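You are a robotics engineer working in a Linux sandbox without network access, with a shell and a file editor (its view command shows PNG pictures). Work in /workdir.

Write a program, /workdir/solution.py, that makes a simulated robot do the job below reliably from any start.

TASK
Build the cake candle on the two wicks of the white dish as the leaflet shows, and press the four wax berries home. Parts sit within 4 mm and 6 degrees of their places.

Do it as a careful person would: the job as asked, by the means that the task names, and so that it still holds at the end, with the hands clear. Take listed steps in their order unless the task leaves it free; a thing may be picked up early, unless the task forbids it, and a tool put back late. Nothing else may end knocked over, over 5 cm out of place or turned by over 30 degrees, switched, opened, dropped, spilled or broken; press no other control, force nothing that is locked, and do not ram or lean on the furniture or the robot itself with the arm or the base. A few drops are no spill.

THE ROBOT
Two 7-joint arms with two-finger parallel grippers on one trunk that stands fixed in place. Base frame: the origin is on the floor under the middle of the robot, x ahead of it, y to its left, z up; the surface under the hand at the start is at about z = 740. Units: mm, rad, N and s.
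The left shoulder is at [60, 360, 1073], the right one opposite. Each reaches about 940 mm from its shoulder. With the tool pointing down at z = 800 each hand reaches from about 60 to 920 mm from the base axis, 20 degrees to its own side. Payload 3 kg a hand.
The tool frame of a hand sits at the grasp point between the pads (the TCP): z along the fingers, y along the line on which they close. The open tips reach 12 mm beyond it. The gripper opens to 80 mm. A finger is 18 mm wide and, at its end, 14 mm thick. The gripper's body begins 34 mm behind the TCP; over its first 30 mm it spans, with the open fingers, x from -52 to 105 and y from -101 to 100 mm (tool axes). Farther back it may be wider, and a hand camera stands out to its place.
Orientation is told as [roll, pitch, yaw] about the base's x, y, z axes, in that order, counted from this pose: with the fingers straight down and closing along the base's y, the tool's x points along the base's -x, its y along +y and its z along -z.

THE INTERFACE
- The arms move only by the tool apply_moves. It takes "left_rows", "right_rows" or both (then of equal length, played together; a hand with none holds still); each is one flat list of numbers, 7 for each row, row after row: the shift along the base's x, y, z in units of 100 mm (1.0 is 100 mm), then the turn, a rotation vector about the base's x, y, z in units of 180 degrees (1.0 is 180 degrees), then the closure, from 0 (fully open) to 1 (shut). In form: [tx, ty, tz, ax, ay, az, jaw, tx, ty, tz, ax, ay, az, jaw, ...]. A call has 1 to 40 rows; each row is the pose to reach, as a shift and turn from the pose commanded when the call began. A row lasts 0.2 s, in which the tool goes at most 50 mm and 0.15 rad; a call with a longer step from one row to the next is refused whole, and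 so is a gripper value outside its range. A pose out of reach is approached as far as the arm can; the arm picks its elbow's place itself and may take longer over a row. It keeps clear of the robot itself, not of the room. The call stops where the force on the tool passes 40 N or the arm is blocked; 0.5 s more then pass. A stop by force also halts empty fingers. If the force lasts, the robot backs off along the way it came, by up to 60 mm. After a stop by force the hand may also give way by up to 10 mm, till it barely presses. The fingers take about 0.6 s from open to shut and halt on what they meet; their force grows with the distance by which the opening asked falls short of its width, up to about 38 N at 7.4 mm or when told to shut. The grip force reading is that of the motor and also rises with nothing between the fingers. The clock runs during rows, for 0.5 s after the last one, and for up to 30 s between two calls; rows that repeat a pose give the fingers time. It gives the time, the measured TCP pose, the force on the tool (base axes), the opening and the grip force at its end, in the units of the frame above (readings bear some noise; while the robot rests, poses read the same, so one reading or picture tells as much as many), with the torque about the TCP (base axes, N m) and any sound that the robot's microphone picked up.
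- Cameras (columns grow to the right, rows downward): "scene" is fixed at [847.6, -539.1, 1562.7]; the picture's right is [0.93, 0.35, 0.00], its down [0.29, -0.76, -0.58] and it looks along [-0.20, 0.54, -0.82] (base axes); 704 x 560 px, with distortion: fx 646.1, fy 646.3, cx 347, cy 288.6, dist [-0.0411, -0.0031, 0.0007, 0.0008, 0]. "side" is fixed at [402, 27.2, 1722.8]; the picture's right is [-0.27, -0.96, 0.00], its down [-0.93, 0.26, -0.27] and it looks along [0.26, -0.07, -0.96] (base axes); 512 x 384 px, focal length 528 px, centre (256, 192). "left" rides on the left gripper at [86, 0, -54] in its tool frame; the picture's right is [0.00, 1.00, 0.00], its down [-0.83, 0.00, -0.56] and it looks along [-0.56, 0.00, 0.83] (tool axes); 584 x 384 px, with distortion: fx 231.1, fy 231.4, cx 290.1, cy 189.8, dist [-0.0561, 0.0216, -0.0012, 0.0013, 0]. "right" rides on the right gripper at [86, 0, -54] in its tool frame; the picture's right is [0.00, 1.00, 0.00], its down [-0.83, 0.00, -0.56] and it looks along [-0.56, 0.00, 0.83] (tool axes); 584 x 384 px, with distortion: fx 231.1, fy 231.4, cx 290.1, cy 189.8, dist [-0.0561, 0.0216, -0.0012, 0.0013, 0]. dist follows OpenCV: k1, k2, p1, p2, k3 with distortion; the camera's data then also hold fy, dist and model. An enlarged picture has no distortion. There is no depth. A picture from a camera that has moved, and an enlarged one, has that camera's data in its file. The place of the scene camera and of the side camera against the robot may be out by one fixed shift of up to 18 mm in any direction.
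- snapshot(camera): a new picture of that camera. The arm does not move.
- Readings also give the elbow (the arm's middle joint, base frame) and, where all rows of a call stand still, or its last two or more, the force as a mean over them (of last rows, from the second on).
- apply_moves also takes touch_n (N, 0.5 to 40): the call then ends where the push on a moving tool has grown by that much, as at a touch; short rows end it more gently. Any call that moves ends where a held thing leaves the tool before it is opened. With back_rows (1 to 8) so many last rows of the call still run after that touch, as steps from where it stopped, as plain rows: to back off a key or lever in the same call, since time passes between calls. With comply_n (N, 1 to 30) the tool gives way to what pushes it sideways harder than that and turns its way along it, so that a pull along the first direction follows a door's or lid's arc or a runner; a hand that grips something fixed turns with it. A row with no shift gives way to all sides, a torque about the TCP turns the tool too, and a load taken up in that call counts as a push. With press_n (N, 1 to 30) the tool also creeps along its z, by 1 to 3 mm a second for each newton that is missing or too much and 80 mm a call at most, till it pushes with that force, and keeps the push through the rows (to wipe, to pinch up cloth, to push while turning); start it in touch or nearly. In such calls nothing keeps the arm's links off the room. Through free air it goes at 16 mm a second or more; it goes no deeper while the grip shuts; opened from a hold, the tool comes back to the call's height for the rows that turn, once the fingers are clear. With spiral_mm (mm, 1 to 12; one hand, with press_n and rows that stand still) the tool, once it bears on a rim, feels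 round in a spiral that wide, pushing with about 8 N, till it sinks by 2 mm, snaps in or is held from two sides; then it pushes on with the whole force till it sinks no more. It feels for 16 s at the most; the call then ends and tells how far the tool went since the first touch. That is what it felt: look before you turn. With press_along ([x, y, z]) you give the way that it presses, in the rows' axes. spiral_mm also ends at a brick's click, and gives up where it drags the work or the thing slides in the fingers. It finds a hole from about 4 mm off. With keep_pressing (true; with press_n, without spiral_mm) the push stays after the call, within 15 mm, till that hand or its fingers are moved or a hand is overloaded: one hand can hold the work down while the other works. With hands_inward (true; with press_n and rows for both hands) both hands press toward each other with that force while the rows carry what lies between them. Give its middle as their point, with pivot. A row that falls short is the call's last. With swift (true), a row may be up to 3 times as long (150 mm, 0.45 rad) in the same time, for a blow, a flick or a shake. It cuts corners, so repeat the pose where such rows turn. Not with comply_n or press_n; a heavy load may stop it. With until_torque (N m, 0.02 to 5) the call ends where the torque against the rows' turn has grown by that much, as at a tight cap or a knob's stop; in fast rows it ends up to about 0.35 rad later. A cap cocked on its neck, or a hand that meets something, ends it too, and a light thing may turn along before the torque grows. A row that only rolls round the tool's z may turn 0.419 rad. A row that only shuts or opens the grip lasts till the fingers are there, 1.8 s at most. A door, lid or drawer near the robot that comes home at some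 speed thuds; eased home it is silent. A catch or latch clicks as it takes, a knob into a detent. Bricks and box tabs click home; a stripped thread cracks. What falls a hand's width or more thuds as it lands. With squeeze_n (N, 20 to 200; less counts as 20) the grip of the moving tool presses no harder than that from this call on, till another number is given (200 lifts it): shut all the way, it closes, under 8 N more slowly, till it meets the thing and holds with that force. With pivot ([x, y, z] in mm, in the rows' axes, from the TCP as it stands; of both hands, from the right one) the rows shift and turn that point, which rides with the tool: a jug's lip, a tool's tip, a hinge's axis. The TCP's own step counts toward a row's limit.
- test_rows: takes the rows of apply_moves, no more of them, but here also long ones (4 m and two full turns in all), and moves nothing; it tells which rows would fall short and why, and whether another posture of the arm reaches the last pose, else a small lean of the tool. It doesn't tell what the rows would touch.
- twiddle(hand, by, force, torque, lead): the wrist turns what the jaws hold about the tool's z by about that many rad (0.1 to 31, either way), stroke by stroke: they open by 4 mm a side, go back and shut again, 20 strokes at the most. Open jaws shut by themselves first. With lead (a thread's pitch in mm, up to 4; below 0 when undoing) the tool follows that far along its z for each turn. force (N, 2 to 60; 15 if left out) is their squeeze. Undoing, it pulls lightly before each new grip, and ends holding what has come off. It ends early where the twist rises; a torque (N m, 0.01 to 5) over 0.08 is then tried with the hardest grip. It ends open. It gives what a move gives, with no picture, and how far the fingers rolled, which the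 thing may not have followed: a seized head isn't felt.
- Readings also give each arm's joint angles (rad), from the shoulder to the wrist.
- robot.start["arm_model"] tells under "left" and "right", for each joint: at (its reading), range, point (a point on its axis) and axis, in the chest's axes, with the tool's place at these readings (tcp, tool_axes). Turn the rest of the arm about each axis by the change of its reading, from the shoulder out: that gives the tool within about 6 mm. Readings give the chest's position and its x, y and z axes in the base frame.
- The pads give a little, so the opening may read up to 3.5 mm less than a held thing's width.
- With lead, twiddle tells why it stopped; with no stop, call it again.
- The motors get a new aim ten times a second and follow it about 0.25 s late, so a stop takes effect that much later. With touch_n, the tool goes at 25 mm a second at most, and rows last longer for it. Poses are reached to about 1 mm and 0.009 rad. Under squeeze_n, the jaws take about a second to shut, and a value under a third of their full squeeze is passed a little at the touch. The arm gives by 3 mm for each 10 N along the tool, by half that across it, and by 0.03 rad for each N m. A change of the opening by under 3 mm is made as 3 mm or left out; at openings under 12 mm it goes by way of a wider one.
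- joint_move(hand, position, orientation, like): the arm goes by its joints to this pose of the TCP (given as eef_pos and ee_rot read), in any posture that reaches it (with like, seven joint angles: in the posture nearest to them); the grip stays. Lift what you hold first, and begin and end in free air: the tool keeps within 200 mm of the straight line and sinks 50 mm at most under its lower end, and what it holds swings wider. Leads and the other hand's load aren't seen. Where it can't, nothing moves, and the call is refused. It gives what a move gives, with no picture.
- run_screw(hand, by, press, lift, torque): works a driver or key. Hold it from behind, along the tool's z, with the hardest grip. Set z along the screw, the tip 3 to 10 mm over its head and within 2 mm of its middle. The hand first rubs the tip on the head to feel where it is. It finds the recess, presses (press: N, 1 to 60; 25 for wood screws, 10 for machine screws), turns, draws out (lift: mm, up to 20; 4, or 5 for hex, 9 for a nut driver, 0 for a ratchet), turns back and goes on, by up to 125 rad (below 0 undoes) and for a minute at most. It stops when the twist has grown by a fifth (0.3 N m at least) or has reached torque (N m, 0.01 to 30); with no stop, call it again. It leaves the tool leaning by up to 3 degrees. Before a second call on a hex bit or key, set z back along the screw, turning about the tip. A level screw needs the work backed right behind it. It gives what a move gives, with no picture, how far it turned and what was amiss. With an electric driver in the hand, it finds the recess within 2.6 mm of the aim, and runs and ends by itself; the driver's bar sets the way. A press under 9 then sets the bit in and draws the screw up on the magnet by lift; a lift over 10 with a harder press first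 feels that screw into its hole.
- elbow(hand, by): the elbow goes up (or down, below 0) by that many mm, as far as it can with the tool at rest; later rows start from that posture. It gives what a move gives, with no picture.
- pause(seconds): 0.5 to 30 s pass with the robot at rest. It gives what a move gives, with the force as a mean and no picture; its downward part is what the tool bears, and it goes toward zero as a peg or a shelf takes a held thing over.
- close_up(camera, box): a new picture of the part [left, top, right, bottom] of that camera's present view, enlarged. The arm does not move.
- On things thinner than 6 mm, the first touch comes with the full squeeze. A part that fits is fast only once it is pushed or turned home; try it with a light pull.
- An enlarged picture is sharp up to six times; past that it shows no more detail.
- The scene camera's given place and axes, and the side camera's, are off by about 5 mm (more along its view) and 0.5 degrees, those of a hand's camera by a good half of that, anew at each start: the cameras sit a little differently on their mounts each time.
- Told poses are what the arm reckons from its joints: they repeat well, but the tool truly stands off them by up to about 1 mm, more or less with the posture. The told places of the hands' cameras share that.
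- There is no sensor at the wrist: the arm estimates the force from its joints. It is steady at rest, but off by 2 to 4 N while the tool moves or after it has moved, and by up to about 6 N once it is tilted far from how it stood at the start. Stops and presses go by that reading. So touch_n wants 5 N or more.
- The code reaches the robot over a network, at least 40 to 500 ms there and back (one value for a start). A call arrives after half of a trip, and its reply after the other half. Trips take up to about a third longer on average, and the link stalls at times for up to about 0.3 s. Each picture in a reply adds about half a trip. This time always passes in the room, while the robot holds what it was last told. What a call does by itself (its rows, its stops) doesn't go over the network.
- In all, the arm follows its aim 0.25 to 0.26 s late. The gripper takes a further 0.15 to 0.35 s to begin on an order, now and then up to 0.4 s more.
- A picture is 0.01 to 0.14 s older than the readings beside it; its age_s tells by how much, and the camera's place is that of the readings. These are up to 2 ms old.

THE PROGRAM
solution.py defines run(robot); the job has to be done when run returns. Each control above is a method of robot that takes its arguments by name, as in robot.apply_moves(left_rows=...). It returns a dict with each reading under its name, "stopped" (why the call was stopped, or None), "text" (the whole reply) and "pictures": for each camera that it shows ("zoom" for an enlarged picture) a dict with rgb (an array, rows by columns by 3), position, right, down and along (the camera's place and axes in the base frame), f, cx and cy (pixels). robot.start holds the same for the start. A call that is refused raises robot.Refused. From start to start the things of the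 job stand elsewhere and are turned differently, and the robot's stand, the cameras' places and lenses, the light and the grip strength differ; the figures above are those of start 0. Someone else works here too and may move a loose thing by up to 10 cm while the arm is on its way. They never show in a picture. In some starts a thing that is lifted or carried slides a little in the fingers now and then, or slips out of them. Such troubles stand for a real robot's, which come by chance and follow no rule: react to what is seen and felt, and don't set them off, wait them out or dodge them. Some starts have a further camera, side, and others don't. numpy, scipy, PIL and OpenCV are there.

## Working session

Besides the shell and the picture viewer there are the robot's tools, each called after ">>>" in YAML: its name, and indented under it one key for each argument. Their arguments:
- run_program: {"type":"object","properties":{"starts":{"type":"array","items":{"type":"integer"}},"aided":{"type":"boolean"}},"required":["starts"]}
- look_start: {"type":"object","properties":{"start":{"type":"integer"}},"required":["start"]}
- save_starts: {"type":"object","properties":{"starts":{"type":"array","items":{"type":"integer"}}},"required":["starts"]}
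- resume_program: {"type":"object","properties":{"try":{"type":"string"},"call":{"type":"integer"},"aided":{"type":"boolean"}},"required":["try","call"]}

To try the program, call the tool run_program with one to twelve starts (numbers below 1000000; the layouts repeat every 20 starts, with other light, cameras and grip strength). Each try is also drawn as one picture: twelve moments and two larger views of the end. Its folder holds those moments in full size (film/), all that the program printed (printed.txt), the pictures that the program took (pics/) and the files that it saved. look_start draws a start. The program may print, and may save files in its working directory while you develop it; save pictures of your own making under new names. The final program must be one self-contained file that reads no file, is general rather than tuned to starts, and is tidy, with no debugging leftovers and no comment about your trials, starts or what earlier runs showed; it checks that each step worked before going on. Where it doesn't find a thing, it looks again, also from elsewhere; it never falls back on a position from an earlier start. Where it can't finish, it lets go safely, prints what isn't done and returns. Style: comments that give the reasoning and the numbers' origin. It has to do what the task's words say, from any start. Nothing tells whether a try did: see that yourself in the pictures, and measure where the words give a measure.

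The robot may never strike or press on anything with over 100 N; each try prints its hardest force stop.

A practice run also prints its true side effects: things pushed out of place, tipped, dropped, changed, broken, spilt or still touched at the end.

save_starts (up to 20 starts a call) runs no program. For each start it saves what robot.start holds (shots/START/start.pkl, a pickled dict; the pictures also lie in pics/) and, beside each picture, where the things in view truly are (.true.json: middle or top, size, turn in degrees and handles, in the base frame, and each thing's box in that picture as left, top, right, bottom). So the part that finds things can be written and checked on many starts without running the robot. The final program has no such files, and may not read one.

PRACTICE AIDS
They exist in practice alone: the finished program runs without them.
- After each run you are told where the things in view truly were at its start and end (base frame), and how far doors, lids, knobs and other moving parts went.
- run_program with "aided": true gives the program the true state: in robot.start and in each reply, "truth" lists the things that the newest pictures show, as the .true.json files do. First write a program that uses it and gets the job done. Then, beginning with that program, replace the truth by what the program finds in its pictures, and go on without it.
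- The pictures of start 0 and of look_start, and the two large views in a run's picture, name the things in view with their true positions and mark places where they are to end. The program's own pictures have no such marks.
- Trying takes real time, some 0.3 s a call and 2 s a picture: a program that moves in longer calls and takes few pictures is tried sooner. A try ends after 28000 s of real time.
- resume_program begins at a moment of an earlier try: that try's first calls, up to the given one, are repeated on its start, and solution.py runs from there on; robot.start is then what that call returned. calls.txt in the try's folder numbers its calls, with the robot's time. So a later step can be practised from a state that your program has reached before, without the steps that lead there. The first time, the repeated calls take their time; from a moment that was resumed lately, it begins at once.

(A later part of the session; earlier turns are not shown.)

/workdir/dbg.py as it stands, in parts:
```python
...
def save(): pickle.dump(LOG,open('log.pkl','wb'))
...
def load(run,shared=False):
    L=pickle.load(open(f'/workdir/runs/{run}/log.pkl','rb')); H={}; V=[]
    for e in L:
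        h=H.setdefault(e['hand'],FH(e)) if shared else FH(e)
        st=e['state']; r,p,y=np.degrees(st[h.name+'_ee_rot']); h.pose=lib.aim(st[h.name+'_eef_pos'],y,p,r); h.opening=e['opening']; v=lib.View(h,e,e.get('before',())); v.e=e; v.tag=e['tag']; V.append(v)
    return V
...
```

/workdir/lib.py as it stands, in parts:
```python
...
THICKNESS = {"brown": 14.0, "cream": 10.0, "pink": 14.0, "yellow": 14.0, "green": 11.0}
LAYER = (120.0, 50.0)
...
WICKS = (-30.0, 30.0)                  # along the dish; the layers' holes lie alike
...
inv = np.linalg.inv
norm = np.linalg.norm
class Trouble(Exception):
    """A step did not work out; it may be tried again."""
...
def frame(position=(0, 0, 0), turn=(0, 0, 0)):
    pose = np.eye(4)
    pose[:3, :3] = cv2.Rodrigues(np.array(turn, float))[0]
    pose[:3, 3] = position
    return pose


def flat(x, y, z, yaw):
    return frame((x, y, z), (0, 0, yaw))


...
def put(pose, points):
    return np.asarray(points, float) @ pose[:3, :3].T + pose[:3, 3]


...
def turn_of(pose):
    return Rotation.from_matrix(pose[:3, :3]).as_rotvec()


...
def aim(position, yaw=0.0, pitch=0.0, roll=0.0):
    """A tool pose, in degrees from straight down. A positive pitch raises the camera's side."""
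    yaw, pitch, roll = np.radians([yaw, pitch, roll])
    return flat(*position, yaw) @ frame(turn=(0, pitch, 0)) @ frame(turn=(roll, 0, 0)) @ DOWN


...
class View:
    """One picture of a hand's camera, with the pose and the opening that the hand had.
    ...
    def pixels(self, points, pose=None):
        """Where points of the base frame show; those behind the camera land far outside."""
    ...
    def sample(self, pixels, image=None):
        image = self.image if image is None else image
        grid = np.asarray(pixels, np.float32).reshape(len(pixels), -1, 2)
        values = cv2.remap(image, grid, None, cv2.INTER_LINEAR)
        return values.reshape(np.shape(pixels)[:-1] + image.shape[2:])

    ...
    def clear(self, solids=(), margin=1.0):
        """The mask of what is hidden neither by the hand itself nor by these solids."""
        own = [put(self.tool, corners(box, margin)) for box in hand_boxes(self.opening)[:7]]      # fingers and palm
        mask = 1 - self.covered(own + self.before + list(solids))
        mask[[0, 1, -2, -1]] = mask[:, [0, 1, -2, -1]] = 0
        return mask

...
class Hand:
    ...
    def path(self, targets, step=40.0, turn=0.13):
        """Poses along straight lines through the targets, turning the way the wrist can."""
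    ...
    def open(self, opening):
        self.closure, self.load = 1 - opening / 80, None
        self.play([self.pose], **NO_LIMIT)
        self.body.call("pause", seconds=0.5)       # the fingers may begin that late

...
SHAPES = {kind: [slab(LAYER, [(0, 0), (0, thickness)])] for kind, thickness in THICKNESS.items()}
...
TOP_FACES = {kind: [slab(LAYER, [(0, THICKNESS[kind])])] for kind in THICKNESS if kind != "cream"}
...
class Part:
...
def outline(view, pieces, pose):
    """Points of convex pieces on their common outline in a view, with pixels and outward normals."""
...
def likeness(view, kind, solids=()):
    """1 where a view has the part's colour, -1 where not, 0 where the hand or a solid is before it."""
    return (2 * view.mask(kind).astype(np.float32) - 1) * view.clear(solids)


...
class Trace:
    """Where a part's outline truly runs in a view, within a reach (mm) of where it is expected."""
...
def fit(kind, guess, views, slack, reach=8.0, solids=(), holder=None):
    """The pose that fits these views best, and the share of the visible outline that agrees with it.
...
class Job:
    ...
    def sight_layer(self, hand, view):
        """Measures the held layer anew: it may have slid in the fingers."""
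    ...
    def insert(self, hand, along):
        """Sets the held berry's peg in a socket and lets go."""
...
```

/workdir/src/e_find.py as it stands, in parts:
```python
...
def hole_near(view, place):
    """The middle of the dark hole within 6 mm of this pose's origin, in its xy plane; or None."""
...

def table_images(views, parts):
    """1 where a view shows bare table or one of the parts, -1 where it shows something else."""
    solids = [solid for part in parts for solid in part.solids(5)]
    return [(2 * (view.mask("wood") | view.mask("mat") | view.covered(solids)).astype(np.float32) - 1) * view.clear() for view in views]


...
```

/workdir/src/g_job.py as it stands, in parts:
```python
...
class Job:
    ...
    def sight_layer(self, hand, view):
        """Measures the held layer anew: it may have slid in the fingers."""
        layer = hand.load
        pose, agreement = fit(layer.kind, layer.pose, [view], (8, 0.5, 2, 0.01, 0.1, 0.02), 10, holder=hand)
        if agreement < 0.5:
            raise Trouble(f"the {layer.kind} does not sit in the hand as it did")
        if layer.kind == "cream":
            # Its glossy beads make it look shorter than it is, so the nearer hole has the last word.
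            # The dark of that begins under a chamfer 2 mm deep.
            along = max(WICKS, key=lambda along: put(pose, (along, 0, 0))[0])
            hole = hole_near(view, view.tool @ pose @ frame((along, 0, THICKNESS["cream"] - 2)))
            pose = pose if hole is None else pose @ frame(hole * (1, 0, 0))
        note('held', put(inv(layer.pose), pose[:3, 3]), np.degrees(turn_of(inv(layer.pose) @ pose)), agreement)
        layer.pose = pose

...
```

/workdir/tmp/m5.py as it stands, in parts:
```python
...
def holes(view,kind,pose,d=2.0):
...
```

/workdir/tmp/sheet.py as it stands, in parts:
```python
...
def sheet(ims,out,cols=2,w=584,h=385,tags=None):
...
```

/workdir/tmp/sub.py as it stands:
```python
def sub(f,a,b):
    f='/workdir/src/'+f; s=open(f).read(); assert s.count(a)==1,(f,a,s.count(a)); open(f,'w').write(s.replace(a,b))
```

View /workdir/tmp/s.png

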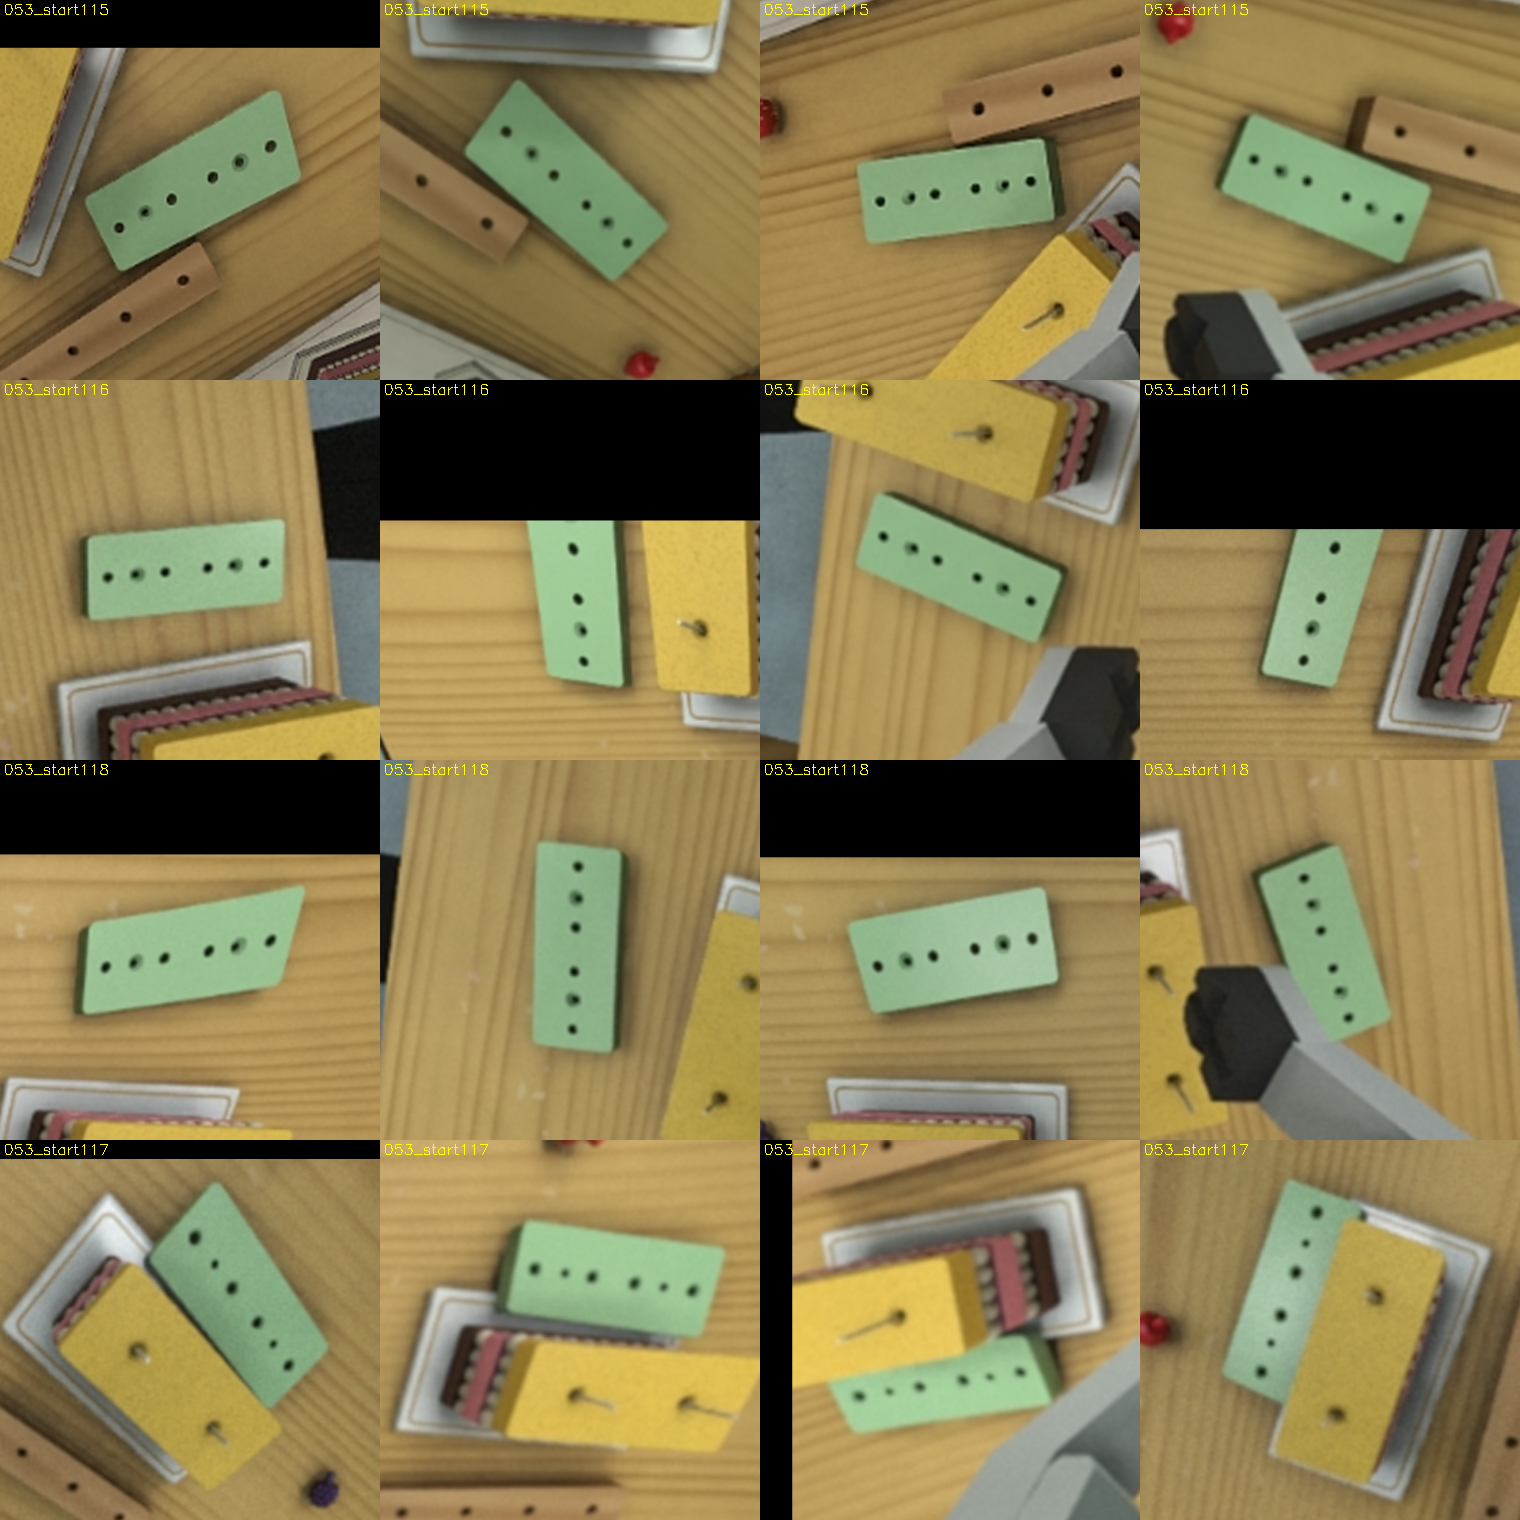

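```bash
cd /workdir; grep -v -E 'untwist|leaflet|slab (pink|yellow|green|cream)|layer (pink|yellow|green|cream) 1 .*True| face ' runs/053_start115/notes.txt | sed -n 8,110p | cut -c1-125
```

```text
12 c31 grasp left 0.52 False [608.5 120.4 754.8] [0.00 0.00 0.00] [12.6 2.85]
12 c35 shut 49.7 26.9
12 c40 DROP brown [566.0 -30.3 849.2]
12 c44 TROUBLE the brown slipped out of the left hand
22 c74 slab dish 1.13 [561.0 -33.0]
22 c74 slab brown 0.27 [369.0 429.0]
22 c74 layer brown 6 [577.3 -29.2 749.5] [-0.06 -1.00 -0.01] [0.00 -0.01 1.00] 0.96 False
22 c74 >> add_layer
23 c79 measure brown [577.5 -28.7 749.2] [0.65 0.00] 0.32 0.98
23 c79 grasp left 3.20 False [580.1 13.1 766.5] [-0.03 -23.7 0.00] [2.94 11.8]
23 c85 shut 49.7 27.5
23 c86 STOP stopped in row 3 (left hand): the held thing left the tool; the commanded pose is now the measured one [580.0 13.
23 c86 TROUBLE the left hand fell short by 0 mm and 0.00 rad (stopped in row 3 (left hand): the held thing left the tool; the
33 c116 slab dish 1.12 [561.0 -33.0]
33 c116 slab brown 0.26 [366.0 432.0]
33 c116 layer brown 6 [576.6 -27.4 749.3] [-0.06 -1.00 -0.00] [-0.01 -0.00 1.00] 0.96 False
33 c116 >> add_layer
34 c121 measure brown [577.3 -27.3 749.2] [0.72 0.00] 0.54 0.99
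34 c121 grasp left 2.80 False [579.9 14.5 765.4] [0.47 -11.7 0.00] [2.53 11.4]
34 c125 shut 49.7 26.9
34 c126 STOP stopped in row 3 (left hand): the held thing left the tool; the commanded pose is now the measured one [579.6 14
34 c126 TROUBLE the left hand fell short by 0 mm and 0.00 rad (stopped in row 3 (left hand): the held thing left the tool; th
44 c156 slab dish 1.13 [558.0 -33.0]
44 c156 slab brown 0.27 [366.0 432.0]
44 c156 layer brown 6 [577.0 -27.6 749.3] [-0.06 -1.00 -0.00] [0.00 -0.00 1.00] 0.96 False
44 c156 >> add_layer
45 c161 measure brown [577.5 -27.3 749.1] [0.65 0.00] 0.27 0.99
45 c161 grasp left 2.80 False [580.3 14.6 765.3] [-0.04 -11.7 0.00] [2.82 11.7]
45 c165 shut 49.7 27.0
55 c202 slab dish 1.46 [558.0 -33.0]
55 c202 slab brown 1.49 [645.0 90.0]
55 c202 layer brown 1 [645.5 90.7 740.9] [1.00 -0.01 0.00] [0.00 0.01 1.00] 0.97 True
55 c202 >> add_layer
56 c207 measure brown [645.5 90.3 740.1] [0.49 0.00] 0.00 1.00
56 c207 grasp left 0.52 False [645.5 90.3 754.6] [0.00 0.00 0.00] [24.6 2.63]
56 c213 shut 49.7 27.3
57 c218 held [5.29 -0.33 -0.45] [-0.06 0.90 -0.29] 0.93
57 c218 dish [559.4 -33.1 740.0] [1.07 0.00] 0.96
58 c220 held [-1.15 0.04 0.11] [-0.10 -0.32 0.17] 0.93
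58 c220 dish [559.5 -32.7 740.0] [0.37 0.00] 0.98
58 c223 thread 30 55.2 [0.40 -2.20 0.80] [0 0] 3.14
59 c225 held [-1.98 0.08 0.24] [0.13 -0.37 0.06] 0.95
59 c225 dish [559.7 -32.7 739.9] [0.19 0.00] 1.00
59 c229 thread 30 54.5 [0.10 -1.70 1.50] [1.60 0.00] 3.14
60 c231 held [-1.22 0.01 0.07] [0.00 -0.37 0.01] 0.96
60 c231 dish [559.3 -32.7 739.9] [0.40 0.00] 1.00
60 c233 thread 30 52.2 [0.50 -1.00 0.40] [-1.60 0.00] 3.14
61 c235 held [3.60 -0.08 -0.33] [-0.01 0.97 -0.10] 0.93
61 c235 dish [559.4 -33.3 740.0] [0.61 0.00] 0.97
61 c240 thread 30 55.8 [-0.40 1.50 0.90] [0.80 1.39] 3.14
62 c242 held [-0.43 -0.06 -0.06] [-0.13 0.30 -0.08] 0.91
62 c242 dish [559.6 -32.9 739.9] [0.47 0.00] 0.99
62 c245 thread 30 54.2 [1.10 -0.30 1.80] [-0.80 -1.39] 3.14
63 c247 held [1.03 -0.06 -0.10] [-0.07 0.19 -0.04] 0.91
63 c247 dish [559.8 -33.0 739.9] [0.23 0.00] 0.97
63 c253 thread 30 55.7 [-0.70 -0.80 0.40] [-0.80 1.39] 3.14
64 c255 held [1.11 -0.05 -0.15] [-0.06 0.28 -0.07] 0.91
64 c255 dish [559.4 -32.9 739.9] [0.42 0.00] 0.94
64 c259 thread 30 55.8 [1.20 0.50 0.20] [0.80 -1.39] 3.14
65 c261 held [-1.50 0.06 0.18] [-0.01 -0.12 0.08] 0.92
65 c261 dish [559.6 -33.0 739.9] [0.18 0.00] 0.97
65 c266 thread 30 56.1 [0.50 0.00 1.50] [2.51 1.45] 3.14
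66 c268 held [0.32 0.02 -0.06] [-0.03 0.38 0.02] 0.91
66 c268 dish [559.8 -32.9 739.9] [0.29 0.00] 0.97
66 c271 thread 30 54.4 [-0.60 -0.80 1.30] [-2.51 -1.45] 3.14
67 c273 held [-0.41 0.02 0.09] [0.04 0.02 0.01] 0.93
67 c273 dish [559.7 -33.0 739.9] [0.21 0.00] 0.97
67 c278 thread 30 55.8 [0.00 0.50 0.50] [0.00 2.90] 3.14
68 c280 held [2.36 -0.18 -0.45] [-0.03 0.55 -0.21] 0.90
68 c280 dish [559.8 -32.7 739.9] [0.34 0.00] 0.92
68 c289 thread 33 52.7 [-0.40 -1.60 1.00] [-0.00 -2.90] 3.14
69 c291 held [0.49 -0.08 -0.11] [-0.04 0.20 -0.10] 0.89
69 c291 dish [559.4 -32.9 739.9] [0.42 0.00] 0.93
69 c296 thread 39 46.3 [-0.20 -0.20 1.00] [-2.51 1.45] 3.14
70 c298 held [-3.17 0.20 0.39] [-0.02 0.01 0.31] 0.93
70 c298 dish [559.9 -32.9 739.9] [0.52 0.00] 0.99
71 c300 held [0.26 -0.01 -0.01] [0.09 0.06 -0.02] 0.91
71 c300 dish [559.2 -32.8 739.9] [0.69 0.01] 0.97
71 c302 thread 27 58.8 [1.50 -0.70 0.60] [2.51 -1.45] 3.14
71 c303 TROUBLE the brown does not go over the wicks
81 c342 slab dish 1.46 [558.0 -33.0]
81 c342 slab brown 1.47 [642.0 93.0]
81 c342 layer brown 1 [642.6 94.2 740.1] [-0.50 0.86 -0.00] [-0.02 -0.01 1.00] 0.91 True
81 c342 >> add_layer
82 c347 measure brown [643.1 94.0 740.0] [0.49 0.00] 0.00 0.98
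82 c347 grasp left 0.50 False [643.1 94.0 754.5] [0.00 0.00 0.00] [25.9 2.52]
82 c351 shut 49.9 27.4
83 c356 held [-2.64 0.04 -0.25] [-0.08 -0.32 -0.16] 0.93
83 c356 dish [559.4 -32.6 740.0] [0.85 0.00] 1.00
83 c358 thread 30 0.31 [-1.20 -0.70 0.40] [0 0] 0
84 c362 >> add_layer
85 c367 measure cream [410.8 -0.17 740.1] [1.14 0.00] 0.00 0.87
85 c367 grasp left 0.66 False [410.8 -0.17 756.2] [-0.00 12.0 0.00] [22.1 2.60]
85 c373 shut 49.3 26.6
86 c378 hole [0.26 0.33 0.00] 17.7
86 c378 held [0.82 -0.07 0.19] [0.14 -0.01 -0.09] 0.78
86 c378 dish [558.9 -31.1 740.0] [1.62 0.01] 1.00
86 c387 thread 21 0.63 [-0.50 0.00 0.90] [0 0] 0
87 c391 >> add_layer
88 c396 measure pink [461.6 -261.4 740.1] [0.84 0.00] 0.00 1.00
88 c396 grasp left 0.12 False [461.6 -261.4 754.6] [0.00 0.00 0.00] [15.2 2.57]
88 c401 shut 49.7 27.3
89 c406 held [-0.31 0.26 -2.62] [-0.02 -0.27 -0.05] 1.00
```

```bash
cd /workdir; ls tmp/*.py | tr '\n' ' '; cat > tmp/t_heldv.py <<'EOF'
import sys,pickle; sys.path.insert(0,'/workdir'); sys.path.insert(0,'/workdir/tmp')
from lib import *; import dbg; from sheet import sheet
run=sys.argv[1]; kind=sys.argv[2]; V=dbg.load(run); ims=[]
for n in eval(sys.argv[3]):
    v=V[n]; v.tools={v.hand:v.tool}
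    g=inv(aim((float(sys.argv[4]),0,14.5),0,float(sys.argv[5])))
    pose,ag=fit(kind,g,[v],(8,0.5,2,0.01,0.1,0.02),10,holder=v.hand)
    print(n,dbg.fmt(pose[:3,3]),dbg.fmt(np.degrees(turn_of(inv(g)@pose))),round(ag,2))
    im=cv2.resize(np.clip(v.rgb*1.6,0,255).astype(np.uint8),None,fx=2,fy=2,interpolation=cv2.INTER_CUBIC)
    like=likeness(v,kind); t=Trace(v,like,kind,v.tool@pose,1.5)
    for p in outline(v,TOP_FACES.get(kind,SHAPES[kind]),v.tool@pose)[1]: cv2.circle(im,tuple((2*p+.5).astype(int)),1,(255,0,0),-1)
    for p in t.pixels: cv2.circle(im,tuple((2*p+.5).astype(int)),1,(0,255,0),-1)
    m=cv2.resize(((like+1)*127).astype(np.uint8),None,fx=2,fy=2)
    ims+=[im[:,300:870],np.dstack([m]*3)[:,300:870]]
sheet(ims,'tmp/s.png',4,400,540)
EOF
python tmp/t_heldv.py 053_start115 brown "[57,61]" 0 0
```

```text
tmp/bias.py tmp/c1.py tmp/c2.py tmp/c3.py tmp/c4.py tmp/c5.py tmp/c6.py tmp/c7.py tmp/col.py tmp/creep.py tmp/creep2.py tmp/d1.py tmp/d2.py tmp/d3.py tmp/d4.py tmp/d5.py tmp/drop.py tmp/dropb.py tmp/final.py tmp/full.py tmp/g1.py tmp/g2.py tmp/g3.py tmp/g4.py tmp/held.py tmp/leaf.py tmp/m1.py tmp/m2.py tmp/m3.py tmp/m4.py tmp/m5.py tmp/m6.py tmp/map.py tmp/ov.py tmp/probe13.py tmp/resume_tpl.py tmp/sets.py tmp/sheet.py tmp/sub.py tmp/t54.py tmp/t54b.py tmp/t59.py tmp/t69.py tmp/t_bord.py tmp/t_cal.py tmp/t_fallen.py tmp/t_flat.py tmp/t_holes.py tmp/t_plan.py tmp/t_scene.py tmp/t_scene2.py tmp/t_slide.py tmp/tr.py tmp/zoom.py 57 [-5.57 -0.05 15.2] [0.04 0.90 -0.26] 0.92
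61 [-4.08 0.04 14.9] [0.04 0.66 -0.08] 0.93
```

View /workdir/tmp/s.png

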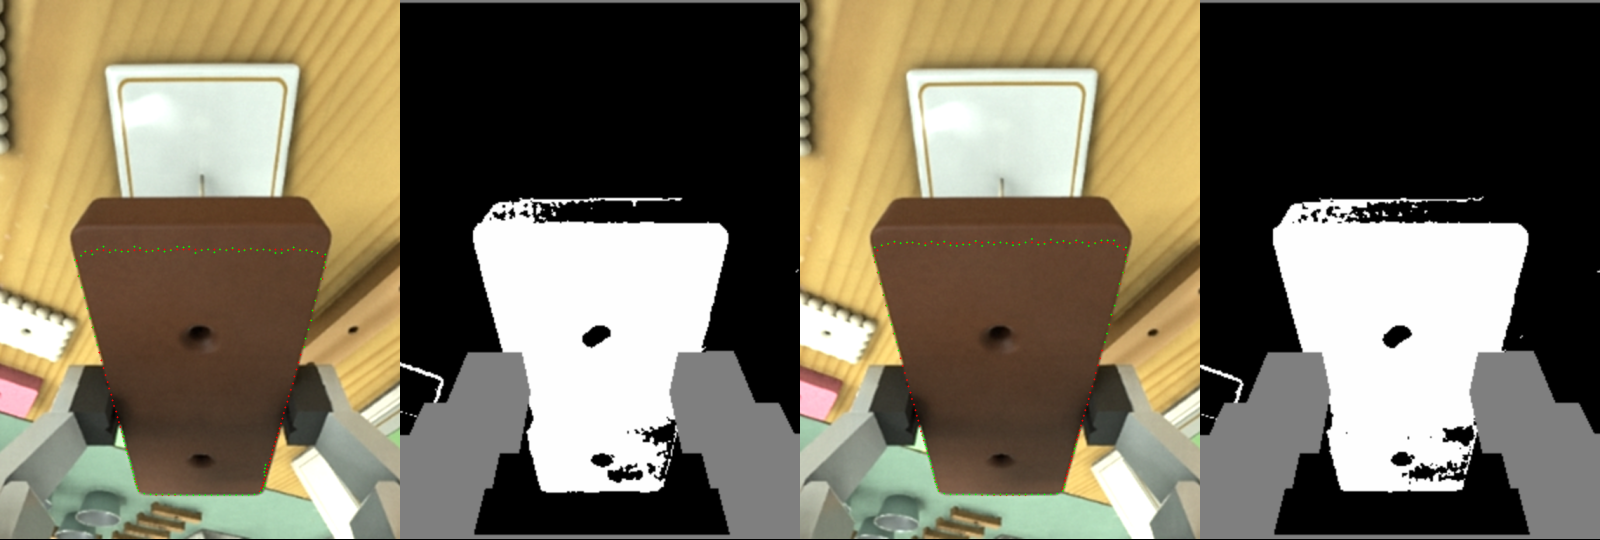

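```bash
cd /workdir; cat > tmp/t_heldall.py <<'EOF'
import sys,pickle,glob,re,os; sys.path.insert(0,'/workdir')
from lib import *; import dbg
from multiprocessing import Pool
def collect(d):
    out=[]
    try: N=open(d+'/notes.txt').read().split('\n')
    except: return out
    V=None
    for k,l in enumerate(N):
        m=re.match(r'(\d+) c(\d+) >> thread',l)
        if not m: continue
        try: job=pickle.load(open(f'{d}/state_{m[2]}.pkl','rb'))
        except Exception as e: continue
        h=[h for h in job.hands if h.load is not None][0]
        nx=[x for x in N[k+1:k+5] if ' held ' in x]
        if not nx: continue
        if V is None: V=pickle.load(open(d+'/log.pkl','rb'))
        n=int(nx[0].split()[0]); th=[x for x in N[k+1:k+12] if re.search(r'c\d+ thread ',x)]
        out.append((os.path.basename(d),n,h.load.kind,h.load.pose,V[n],float(th[0].split()[4]) if th else -1))
    return out
if __name__=='__main__':
    D=sorted(d for d in glob.glob('runs/0*') if int(d[5:8])>=36)
    R=sum(Pool(8).map(collect,D),[])
    V=dbg.load('053_start115')
    for n in (57,58,61,68,70,83): R.append(('053_start115',n,'brown',inv(aim((0,0,14.5))),V[n].e,55))
    pickle.dump(R,open('tmp/heldset.pkl','wb')); print(len(R),Counter(r[2] for r in R))
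EOF
python tmp/t_heldall.py; nproc; cat > tmp/t_heldfit.py <<'EOF'
import sys,pickle; sys.path.insert(0,'/workdir')
from lib import *; import dbg, lib
from multiprocessing import Pool
R=pickle.load(open('tmp/heldset.pkl','rb'))
def view(e):
    h=dbg.FH(e); st=e['state']; r,p,y=np.degrees(st[h.name+'_ee_rot']); h.pose=aim(st[h.name+'_eef_pos'],y,p,r); v=View(h,e); v.tools={h:v.tool}; return v
OFF=float(sys.argv[1]) if len(sys.argv)>1 else 0
def one(r):
    run,n,kind,g,e,short=r; v=view(e); v.hand.load=Part(kind,g@frame((OFF,0,0)))
    try: Job.sight_layer(None,v.hand,v)
    except Trouble: return np.full(6,99.)
    d=inv(g)@v.hand.load.pose; s=np.sign(g[0,0])
    return np.r_[d[:3,3]*(s,s,1),np.degrees(turn_of(d))*(s,s,1)]
if __name__=='__main__':
    X=np.array(Pool(8).map(one,R)); np.save('tmp/heldfit.npy',X)
    for kind in THICKNESS:
        m=np.array([r[2]==kind for r in R]); x=X[m]; print(kind,m.sum(),'median',dbg.fmt(np.median(x,0)),'mad',dbg.fmt(1.48*np.median(np.abs(x-np.median(x,0)),0)),'>1.5:',(np.abs(x[:,0])>1.5).sum())
    for r,x in zip(R,X):
        if abs(x[0])>1.8 or r[5]>8: print(r[0],r[1],r[2],r[5],dbg.fmt(x))
EOF
python tmp/t_heldfit.py
```

```text
232 Counter({'cream': 73, 'brown': 46, 'pink': 38, 'green': 38, 'yellow': 37})
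2
brown 46 median [-0.45 0.01 -0.14 -0.01 0.21 -0.05] mad [0.69 0.24 0.37 0.06 0.19 0.14] >1.5: 14
cream 73 median [0.40 0.03 0.25 -0.01 -0.22 0.05] mad [0.55 0.28 0.38 0.08 0.17 0.18] >1.5: 7
pink 38 median [-0.11 0.04 0.06 -0.03 0.29 -0.07] mad [0.34 0.31 0.27 0.07 0.11 0.11] >1.5: 1
yellow 37 median [0.01 0.01 0.12 -0.00 0.20 0.06] mad [0.58 0.22 0.31 0.05 0.20 0.08] >1.5: 4
green 38 median [0.08 0.07 0.30 -0.02 0.17 0.02] mad [0.55 0.26 0.39 0.06 0.18 0.09] >1.5: 3
037_start54 23 cream 46.6 [3.62 0.02 -1.49 -0.28 -5.25 0.13]
037_start55 25 yellow 36.0 [-0.38 0.09 0.41 0.11 0.36 0.02]
037_start55 29 green 22.9 [-0.12 -0.21 1.00 -0.02 0.60 0.15]
037_start56 13 brown 51.3 [1.79 -0.36 -6.77 0.06 0.60 -0.25]
037_start56 18 cream -1.12 [2.14 -0.30 0.25 0.07 -0.12 0.58]
037_start56 32 green -1 [99.0 99.0 99.0 99.0 99.0 99.0]
037_start58 55 green 21.0 [1.29 -0.35 0.50 -0.02 0.08 -0.09]
037_start59 39 yellow 34.6 [-0.16 -0.32 0.15 0.05 0.60 0.07]
037_start59 43 green 21.9 [1.00 -0.13 0.57 -0.10 0.48 0.05]
037_start65 15 brown -0.26 [-2.15 -0.05 0.04 -0.05 0.29 -0.46]
037_start65 25 cream 45.6 [-0.02 1.18 0.30 -0.03 -0.01 0.33]
037_start69 25 brown -1 [99.0 99.0 99.0 99.0 99.0 99.0]
037_start69 46 cream 46.3 [0.35 -0.35 0.91 -0.06 0.10 0.23]
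037_start69 54 green 21.7 [0.61 0.07 0.65 -0.13 0.17 0.08]
042_start71 22 cream 45.4 [0.71 0.27 0.48 -0.10 0.00 0.15]
042_start74 13 brown 46.2 [-0.10 0.35 0.09 -0.01 0.24 0.01]
042_start74 37 cream 45.0 [-1.13 -0.26 -0.23 -0.00 -0.07 0.14]
042_start74 42 yellow 38.0 [-0.08 -0.05 0.35 0.01 0.07 0.04]
042_start80 16 cream 42.2 [1.27 0.18 0.44 0.03 -0.31 0.68]
042_start80 27 yellow 35.0 [0.42 0.32 0.02 -0.04 0.12 0.11]
042_start81 13 brown 0.13 [-1.84 -0.22 -2.53 -0.13 0.43 -0.07]
042_start81 20 pink 51.9 [0.28 0.28 0.38 -0.01 0.67 0.01]
042_start81 29 yellow 36.2 [0.05 0.10 0.32 -0.01 0.59 0.12]
042_start83 29 cream 0.06 [3.09 0.45 0.09 0.02 -0.34 0.15]
042_start83 38 yellow -1 [10.8 0.25 -0.65 -0.04 -0.01 0.53]
042_start84 21 cream -1 [99.0 99.0 99.0 99.0 99.0 99.0]
042_start84 38 green -1 [99.0 99.0 99.0 99.0 99.0 99.0]
042_start87 13 brown 0.14 [-2.09 -0.22 -0.47 -0.05 -0.51 -0.22]
042_start87 28 green 21.2 [-1.11 0.33 1.12 0.24 0.02 0.06]
042_start89 12 brown -1 [99.0 99.0 99.0 99.0 99.0 99.0]
042_start89 24 brown 43.3 [-0.03 0.01 -0.04 -0.01 0.41 0.19]
042_start89 36 cream 0.78 [1.86 -0.03 0.39 0.03 -0.02 0.09]
042_start89 40 yellow 0.39 [2.74 0.30 0.18 -0.15 0.04 -0.00]
047_start105 14 brown -1 [99.0 99.0 99.0 99.0 99.0 99.0]
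047_start105 26 brown 46.3 [-1.29 0.33 -2.28 -0.10 3.59 -0.24]
047_start105 44 yellow 0.26 [-2.01 0.09 -2.46 -0.03 -0.44 0.11]
047_start106 27 yellow 34.5 [0.14 -0.39 0.11 0.06 0.23 0.19]
047_start113 18 pink -1 [99.0 99.0 99.0 99.0 99.0 99.0]
047_start94 26 yellow 37.1 [-0.26 -0.13 0.51 0.04 0.36 0.11]
047_start96 13 brown 47.2 [2.40 0.14 -0.27 -0.01 0.09 -0.06]
047_start96 17 cream 44.2 [0.76 0.36 0.54 0.07 -0.11 -0.32]
047_start96 35 yellow 37.2 [0.67 -0.15 -0.27 0.09 1.02 -0.31]
047_start98 23 cream -1 [99.0 99.0 99.0 99.0 99.0 99.0]
048_start98 12 cream 0.74 [2.23 0.18 0.34 -0.13 -0.32 0.16]
051_start114 36 yellow 35.5 [0.08 -0.06 0.03 0.00 0.19 0.24]
051_start114 41 green -1 [99.0 99.0 99.0 99.0 99.0 99.0]
051_start129 13 brown 44.2 [0.41 -0.37 -0.00 0.00 0.19 0.49]
053_start115 57 brown 55 [-5.57 0.05 -0.65 -0.04 -0.90 -0.26]
053_start115 58 brown 55 [-3.91 -0.05 -0.41 0.03 -0.53 -0.04]
053_start115 61 brown 55 [-4.08 -0.04 -0.41 -0.04 -0.66 -0.08]
053_start115 68 brown 55 [-5.50 0.10 -0.75 0.03 -2.11 -0.24]
053_start115 70 brown 55 [-3.19 -0.06 -0.41 -0.01 -2.39 -0.10]
053_start115 83 brown 55 [-2.35 -0.04 -0.02 -0.08 -0.10 -0.28]
```

```bash
cd /workdir; cat > tmp/t_heldholes.py <<'EOF'
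import sys,pickle; sys.path.insert(0,'/workdir'); sys.path.insert(0,'/workdir/tmp')
sys.argv=sys.argv[:1]
from t_heldfit import *; from sheet import sheet
X=np.load('tmp/heldfit.npy'); ims=[]
for kind in ('brown','pink','yellow','green','cream'):
    S=[r for r,x in zip(R,X) if r[2]==kind and x[0]<50][::3][:10]
    for r in S:
        v=view(r[4]); g=r[3]; s=np.sign(g[0,0])
        P=np.stack(np.meshgrid(np.arange(78,15,-.25)*s,np.arange(-15,15,.25)*s,THICKNESS[kind],indexing='ij'),-1)[:,:,0]
        im=v.sample(v.pixels(put(v.tool@g,P))); im=np.clip(im*150/np.percentile(im[90:],80),0,255).astype(np.uint8)
        for y in (72,192): im[y,:12]=255
        ims.append(im)
sheet(ims,'tmp/s.png',10,120,252)
EOF
python tmp/t_heldholes.py
```

```text
(no output)
```

View /workdir/tmp/s.png

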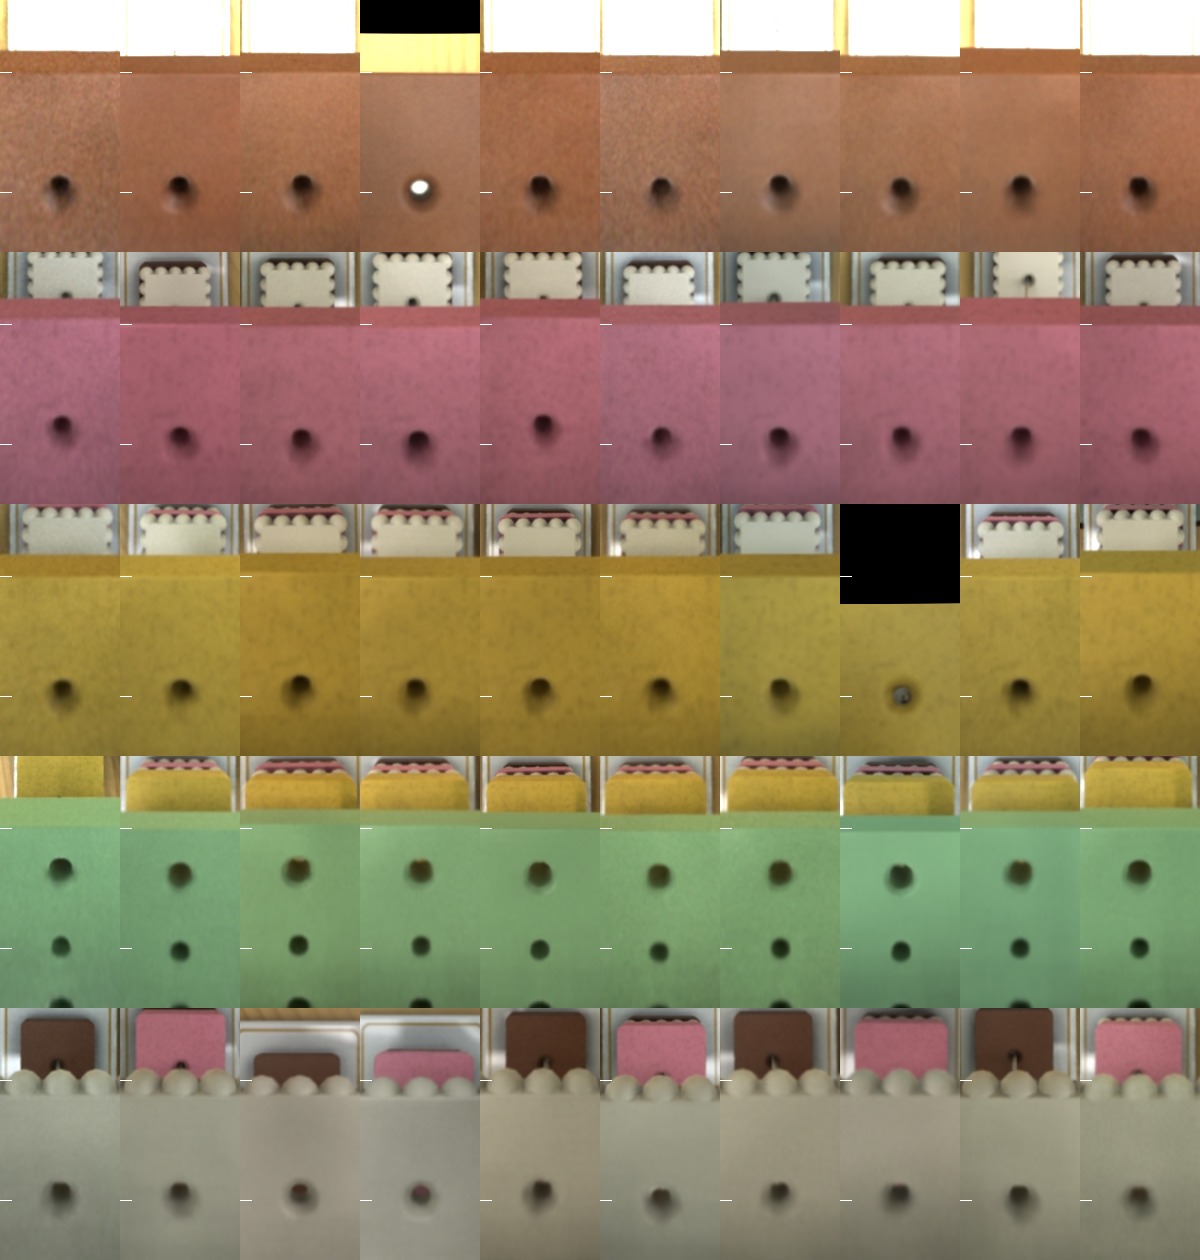

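```bash
cd /workdir; cat > tmp/t_step.py <<'EOF'
import sys,pickle; sys.path.insert(0,'/workdir'); sys.path.insert(0,'/workdir/tmp')
sys.argv=sys.argv[:1]
from t_heldfit import *
X=np.load('tmp/heldfit.npy'); out=[]
for r,x in zip(R,X):
    kind=r[2]
    if kind=='cream' or x[0]>50 or (abs(x[0])>1.5 or abs(x[2])>1.5) and r[0]!='053_start115': continue
    v=view(r[4]); g=r[3]; s=np.sign(g[0,0]); g=g@flat(0,0,0,np.pi*(s<0)); pose=v.tool@g
    sh=np.arange(-16,16,.25); eye=put(inv(pose),v.eye)
    def steps(z):
        P=np.stack(np.meshgrid(60+sh,np.arange(-18,19,1.),z,indexing='ij'),-1)[:,:,0]
        px=v.pixels(put(pose,P)); pr=np.log(v.sample(px)+3).mean(1); ok=v.sample(px,v.clear()).min(1)
        return np.r_[0,0,0,norm(pr[6:]-pr[:-6],axis=1)*ok[6:]*ok[:-6],0,0,0]
    t=steps(THICKNESS[kind]); u=steps(0); w=np.abs(sh)<1.6
    out.append((kind,eye[0],t[w].max(),sh[w][t[w].argmax()],t[sh<-2.5].max(),u[w].max(),sh[w][u[w].argmax()]))
for kind in TOP_FACES:
    o=np.array([x[1:] for x in out if x[0]==kind]); m=o[:,0]>68
    print(kind,len(o),m.sum(),'eye',np.sort(o[~m,0]).round())
    for n,c in (('top',1),('at',2),('inside',3),('under',4),('at',5)): print('  ',n,dbg.fmt(np.percentile(o[m,c],[0,10,50,90,100])*(100 if n!='at' else 1)))
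EOF
python tmp/t_step.py
```

```text
brown 36 29 eye [42. 44. 45. 46. 48. 48. 67.]
   top [26.7 30.1 41.3 51.7 65.8]
   at [-1.50 -1.00 -0.25 0.55 1.50]
   inside [1.69 1.84 3.64 4.76 11.8]
   under [170.8 185.6 206.2 222.2 245.5]
   at [-1.50 -1.05 -0.75 -0.25 1.00]
pink 34 32 eye [57. 58.]
   top [20.2 26.7 37.3 46.1 50.7]
   at [-1.25 -0.50 0.00 0.25 0.50]
   inside [1.65 1.95 3.35 4.93 8.23]
   under [40.7 47.0 56.1 74.5 78.3]
   at [-1.50 -1.00 -0.38 0.00 0.25]
yellow 32 24 eye [14. 15. 29. 42. 43. 43. 45. 48.]
   top [12.7 14.8 28.3 50.7 60.5]
   at [-1.50 -1.17 0.00 0.75 1.50]
   inside [1.58 2.35 3.24 4.29 5.84]
   under [62.2 78.8 89.0 98.0 100.5]
   at [-1.50 -1.35 -0.50 0.42 0.75]
green 33 33 eye []
   top [10.5 12.8 17.7 27.2 42.8]
   at [-1.50 -0.75 0.00 0.70 1.00]
   inside [20.8 21.4 24.6 27.0 29.3]
   under [40.1 45.3 54.1 63.2 87.4]
   at [-1.50 -0.75 -0.25 0.50 1.25]
```

```bash
cd /workdir; cat tmp/sub.py; cp -r src tmp/src_v8; python - <<'EOF'
import sys; sys.path.insert(0,'tmp'); from sub import sub
sub('e_find.py','''def table_images(''','''def end_near(view, kind, pose):
    """By how much a smooth layer's end toward +x lies farther out than at this pose; 0 if it does not show.

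    Its top's edge may be only a step of a tenth in shade, the first going outward; the top's own
    speckles stay under that when they are averaged across the layer, beside its holes.
    """
    shifts = np.arange(-12, 12, 0.25)
    points = [[(LAYER[0] / 2 + shift, y, THICKNESS[kind]) for y in range(-18, 19) if abs(y) > 5] for shift in shifts]
    pixels = view.pixels(put(pose, points))
    shade, seen = np.log(view.sample(pixels) + 3).mean(1), view.sample(pixels, view.clear()).min(1)
    steps = norm(shade[6:] - shade[:-6], axis=1) * seen[6:] * seen[:-6]      # over 1.5 mm, for the blur
    peaks = np.flatnonzero((steps[:-1] > 0.08) & (steps[:-1] > steps[1:]))
    return shifts[peaks[0] + 3] if len(peaks) else 0


def table_images(''')
sub('g_job.py','''        pose, agreement = fit(layer.kind, layer.pose, [view], (8, 0.5, 2, 0.01, 0.1, 0.02), 10, holder=hand)
        if agreement < 0.5:
            raise Trouble(f"the {layer.kind} does not sit in the hand as it did")
        if layer.kind == "cream":
            # Its glossy beads make it look shorter than it is, so the nearer hole has the last word.
            # The dark of that begins under a chamfer 2 mm deep.
            along = max(WICKS, key=lambda along: put(pose, (along, 0, 0))[0])
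            hole = hole_near(view, view.tool @ pose @ frame((along, 0, THICKNESS["cream"] - 2)))
            pose = pose if hole is None else pose @ frame(hole * (1, 0, 0))
''','''        slack, turn = (8, 0.5, 2, 0.01, 0.1, 0.02), flat(0, 0, 0, np.pi * (layer.pose[0, 0] < 0))      # +x toward the camera
        pose, agreement = fit(layer.kind, layer.pose @ turn, [view], slack, 10, holder=hand)
        if agreement < 0.5:
            raise Trouble(f"the {layer.kind} does not sit in the hand as it did")
        # The far end shows too much aslant to tell how the layer lies lengthwise.
        if layer.kind == "cream":
            # Its glossy beads make it look shorter than it is, so the nearer hole has the last word.
            # The dark of that begins under a chamfer 2 mm deep.
            hole = hole_near(view, view.tool @ pose @ frame((WICKS[1], 0, THICKNESS["cream"] - 2)))
            pose = pose if hole is None else pose @ frame(hole * (1, 0, 0))
        else:
            pose = pose @ frame((end_near(view, layer.kind, view.tool @ pose), 0, 0))
            pose = fit(layer.kind, pose, [view], slack, 2, holder=hand)[0]
        pose = pose @ turn
''')
EOF
./build.sh; python tmp/t_heldfit.py | awk '$1 ~ /^[a-z]/ || $4<8 || $1 ~ /053/' | grep -v '99.0 99.0'; cp tmp/heldfit.npy tmp/h0.npy; for o in 7 -7; do python tmp/t_heldfit.py $o >/dev/null; python -c "
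import numpy as np,pickle
a=np.load('tmp/h0.npy');b=np.load('tmp/heldfit.npy');R=pickle.load(open('tmp/heldset.pkl','rb'))
print([(r[0],r[1],r[2],round(y[0]-x[0],1)) for r,x,y in zip(R,a,b) if abs(x[0]-y[0])>1])"; done; cp tmp/h0.npy tmp/heldfit.npy
```

```text
def sub(f,a,b):
    f='/workdir/src/'+f; s=open(f).read(); assert s.count(a)==1,(f,a,s.count(a)); open(f,'w').write(s.replace(a,b))
brown 46 median [-0.32 -0.02 -0.05 0.01 0.22 -0.01] mad [0.39 0.27 0.33 0.10 0.13 0.13] >1.5: 4
cream 73 median [0.40 0.03 0.25 -0.00 -0.22 0.05] mad [0.54 0.28 0.38 0.07 0.17 0.19] >1.5: 7
pink 38 median [-0.11 0.03 0.05 -0.05 0.27 -0.07] mad [0.37 0.35 0.28 0.13 0.10 0.11] >1.5: 1
yellow 37 median [0.01 0.01 0.12 -0.00 0.20 0.06] mad [0.63 0.24 0.31 0.08 0.16 0.09] >1.5: 2
green 38 median [0.04 0.07 0.30 -0.03 0.17 0.02] mad [0.51 0.28 0.41 0.10 0.17 0.10] >1.5: 3
037_start56 18 cream -1.12 [2.14 -0.30 0.25 0.07 -0.12 0.58]
037_start65 15 brown -0.26 [-2.15 -0.05 0.03 -0.10 0.30 -0.48]
042_start83 29 cream 0.06 [3.09 0.44 0.09 0.02 -0.35 0.16]
042_start83 38 yellow -1 [10.9 0.27 -0.65 -0.04 0.08 0.57]
042_start89 36 cream 0.78 [1.86 -0.03 0.39 0.03 -0.02 0.09]
042_start89 40 yellow 0.39 [2.75 0.32 0.12 -0.39 -0.02 0.00]
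048_start98 12 cream 0.74 [2.24 0.18 0.34 -0.13 -0.32 0.16]
053_start115 57 brown 55 [-0.65 -0.18 -0.04 -0.03 0.21 0.07]
053_start115 58 brown 55 [-0.67 -0.14 -0.06 0.04 0.19 0.04]
053_start115 61 brown 55 [-0.65 -0.16 -0.05 -0.02 0.13 0.05]
053_start115 68 brown 55 [-0.35 -0.10 -0.06 0.12 -1.01 0.04]
053_start115 70 brown 55 [-0.27 -0.13 -0.03 0.03 -1.77 0.05]
053_start115 83 brown 55 [-0.11 -0.13 0.19 -0.05 0.40 -0.21]
[('037_start56', 18, 'cream', np.float64(6.1)), ('037_start69', 13, 'brown', np.float64(29.8)), ('042_start88', 27, 'yellow', np.float64(22.8)), ('042_start89', 24, 'brown', np.float64(-1.9)), ('047_start96', 17, 'cream', np.float64(-9.9))]
[('037_start56', 18, 'cream', np.float64(-10.3)), ('037_start65', 18, 'cream', np.float64(5.0)), ('042_start70', 23, 'cream', np.float64(100.0)), ('042_start71', 16, 'cream', np.float64(6.6)), ('042_start83', 38, 'yellow', np.float64(-8.5)), ('042_start88', 27, 'yellow', np.float64(-3.0)), ('047_start96', 17, 'cream', np.float64(-10.0))]
```

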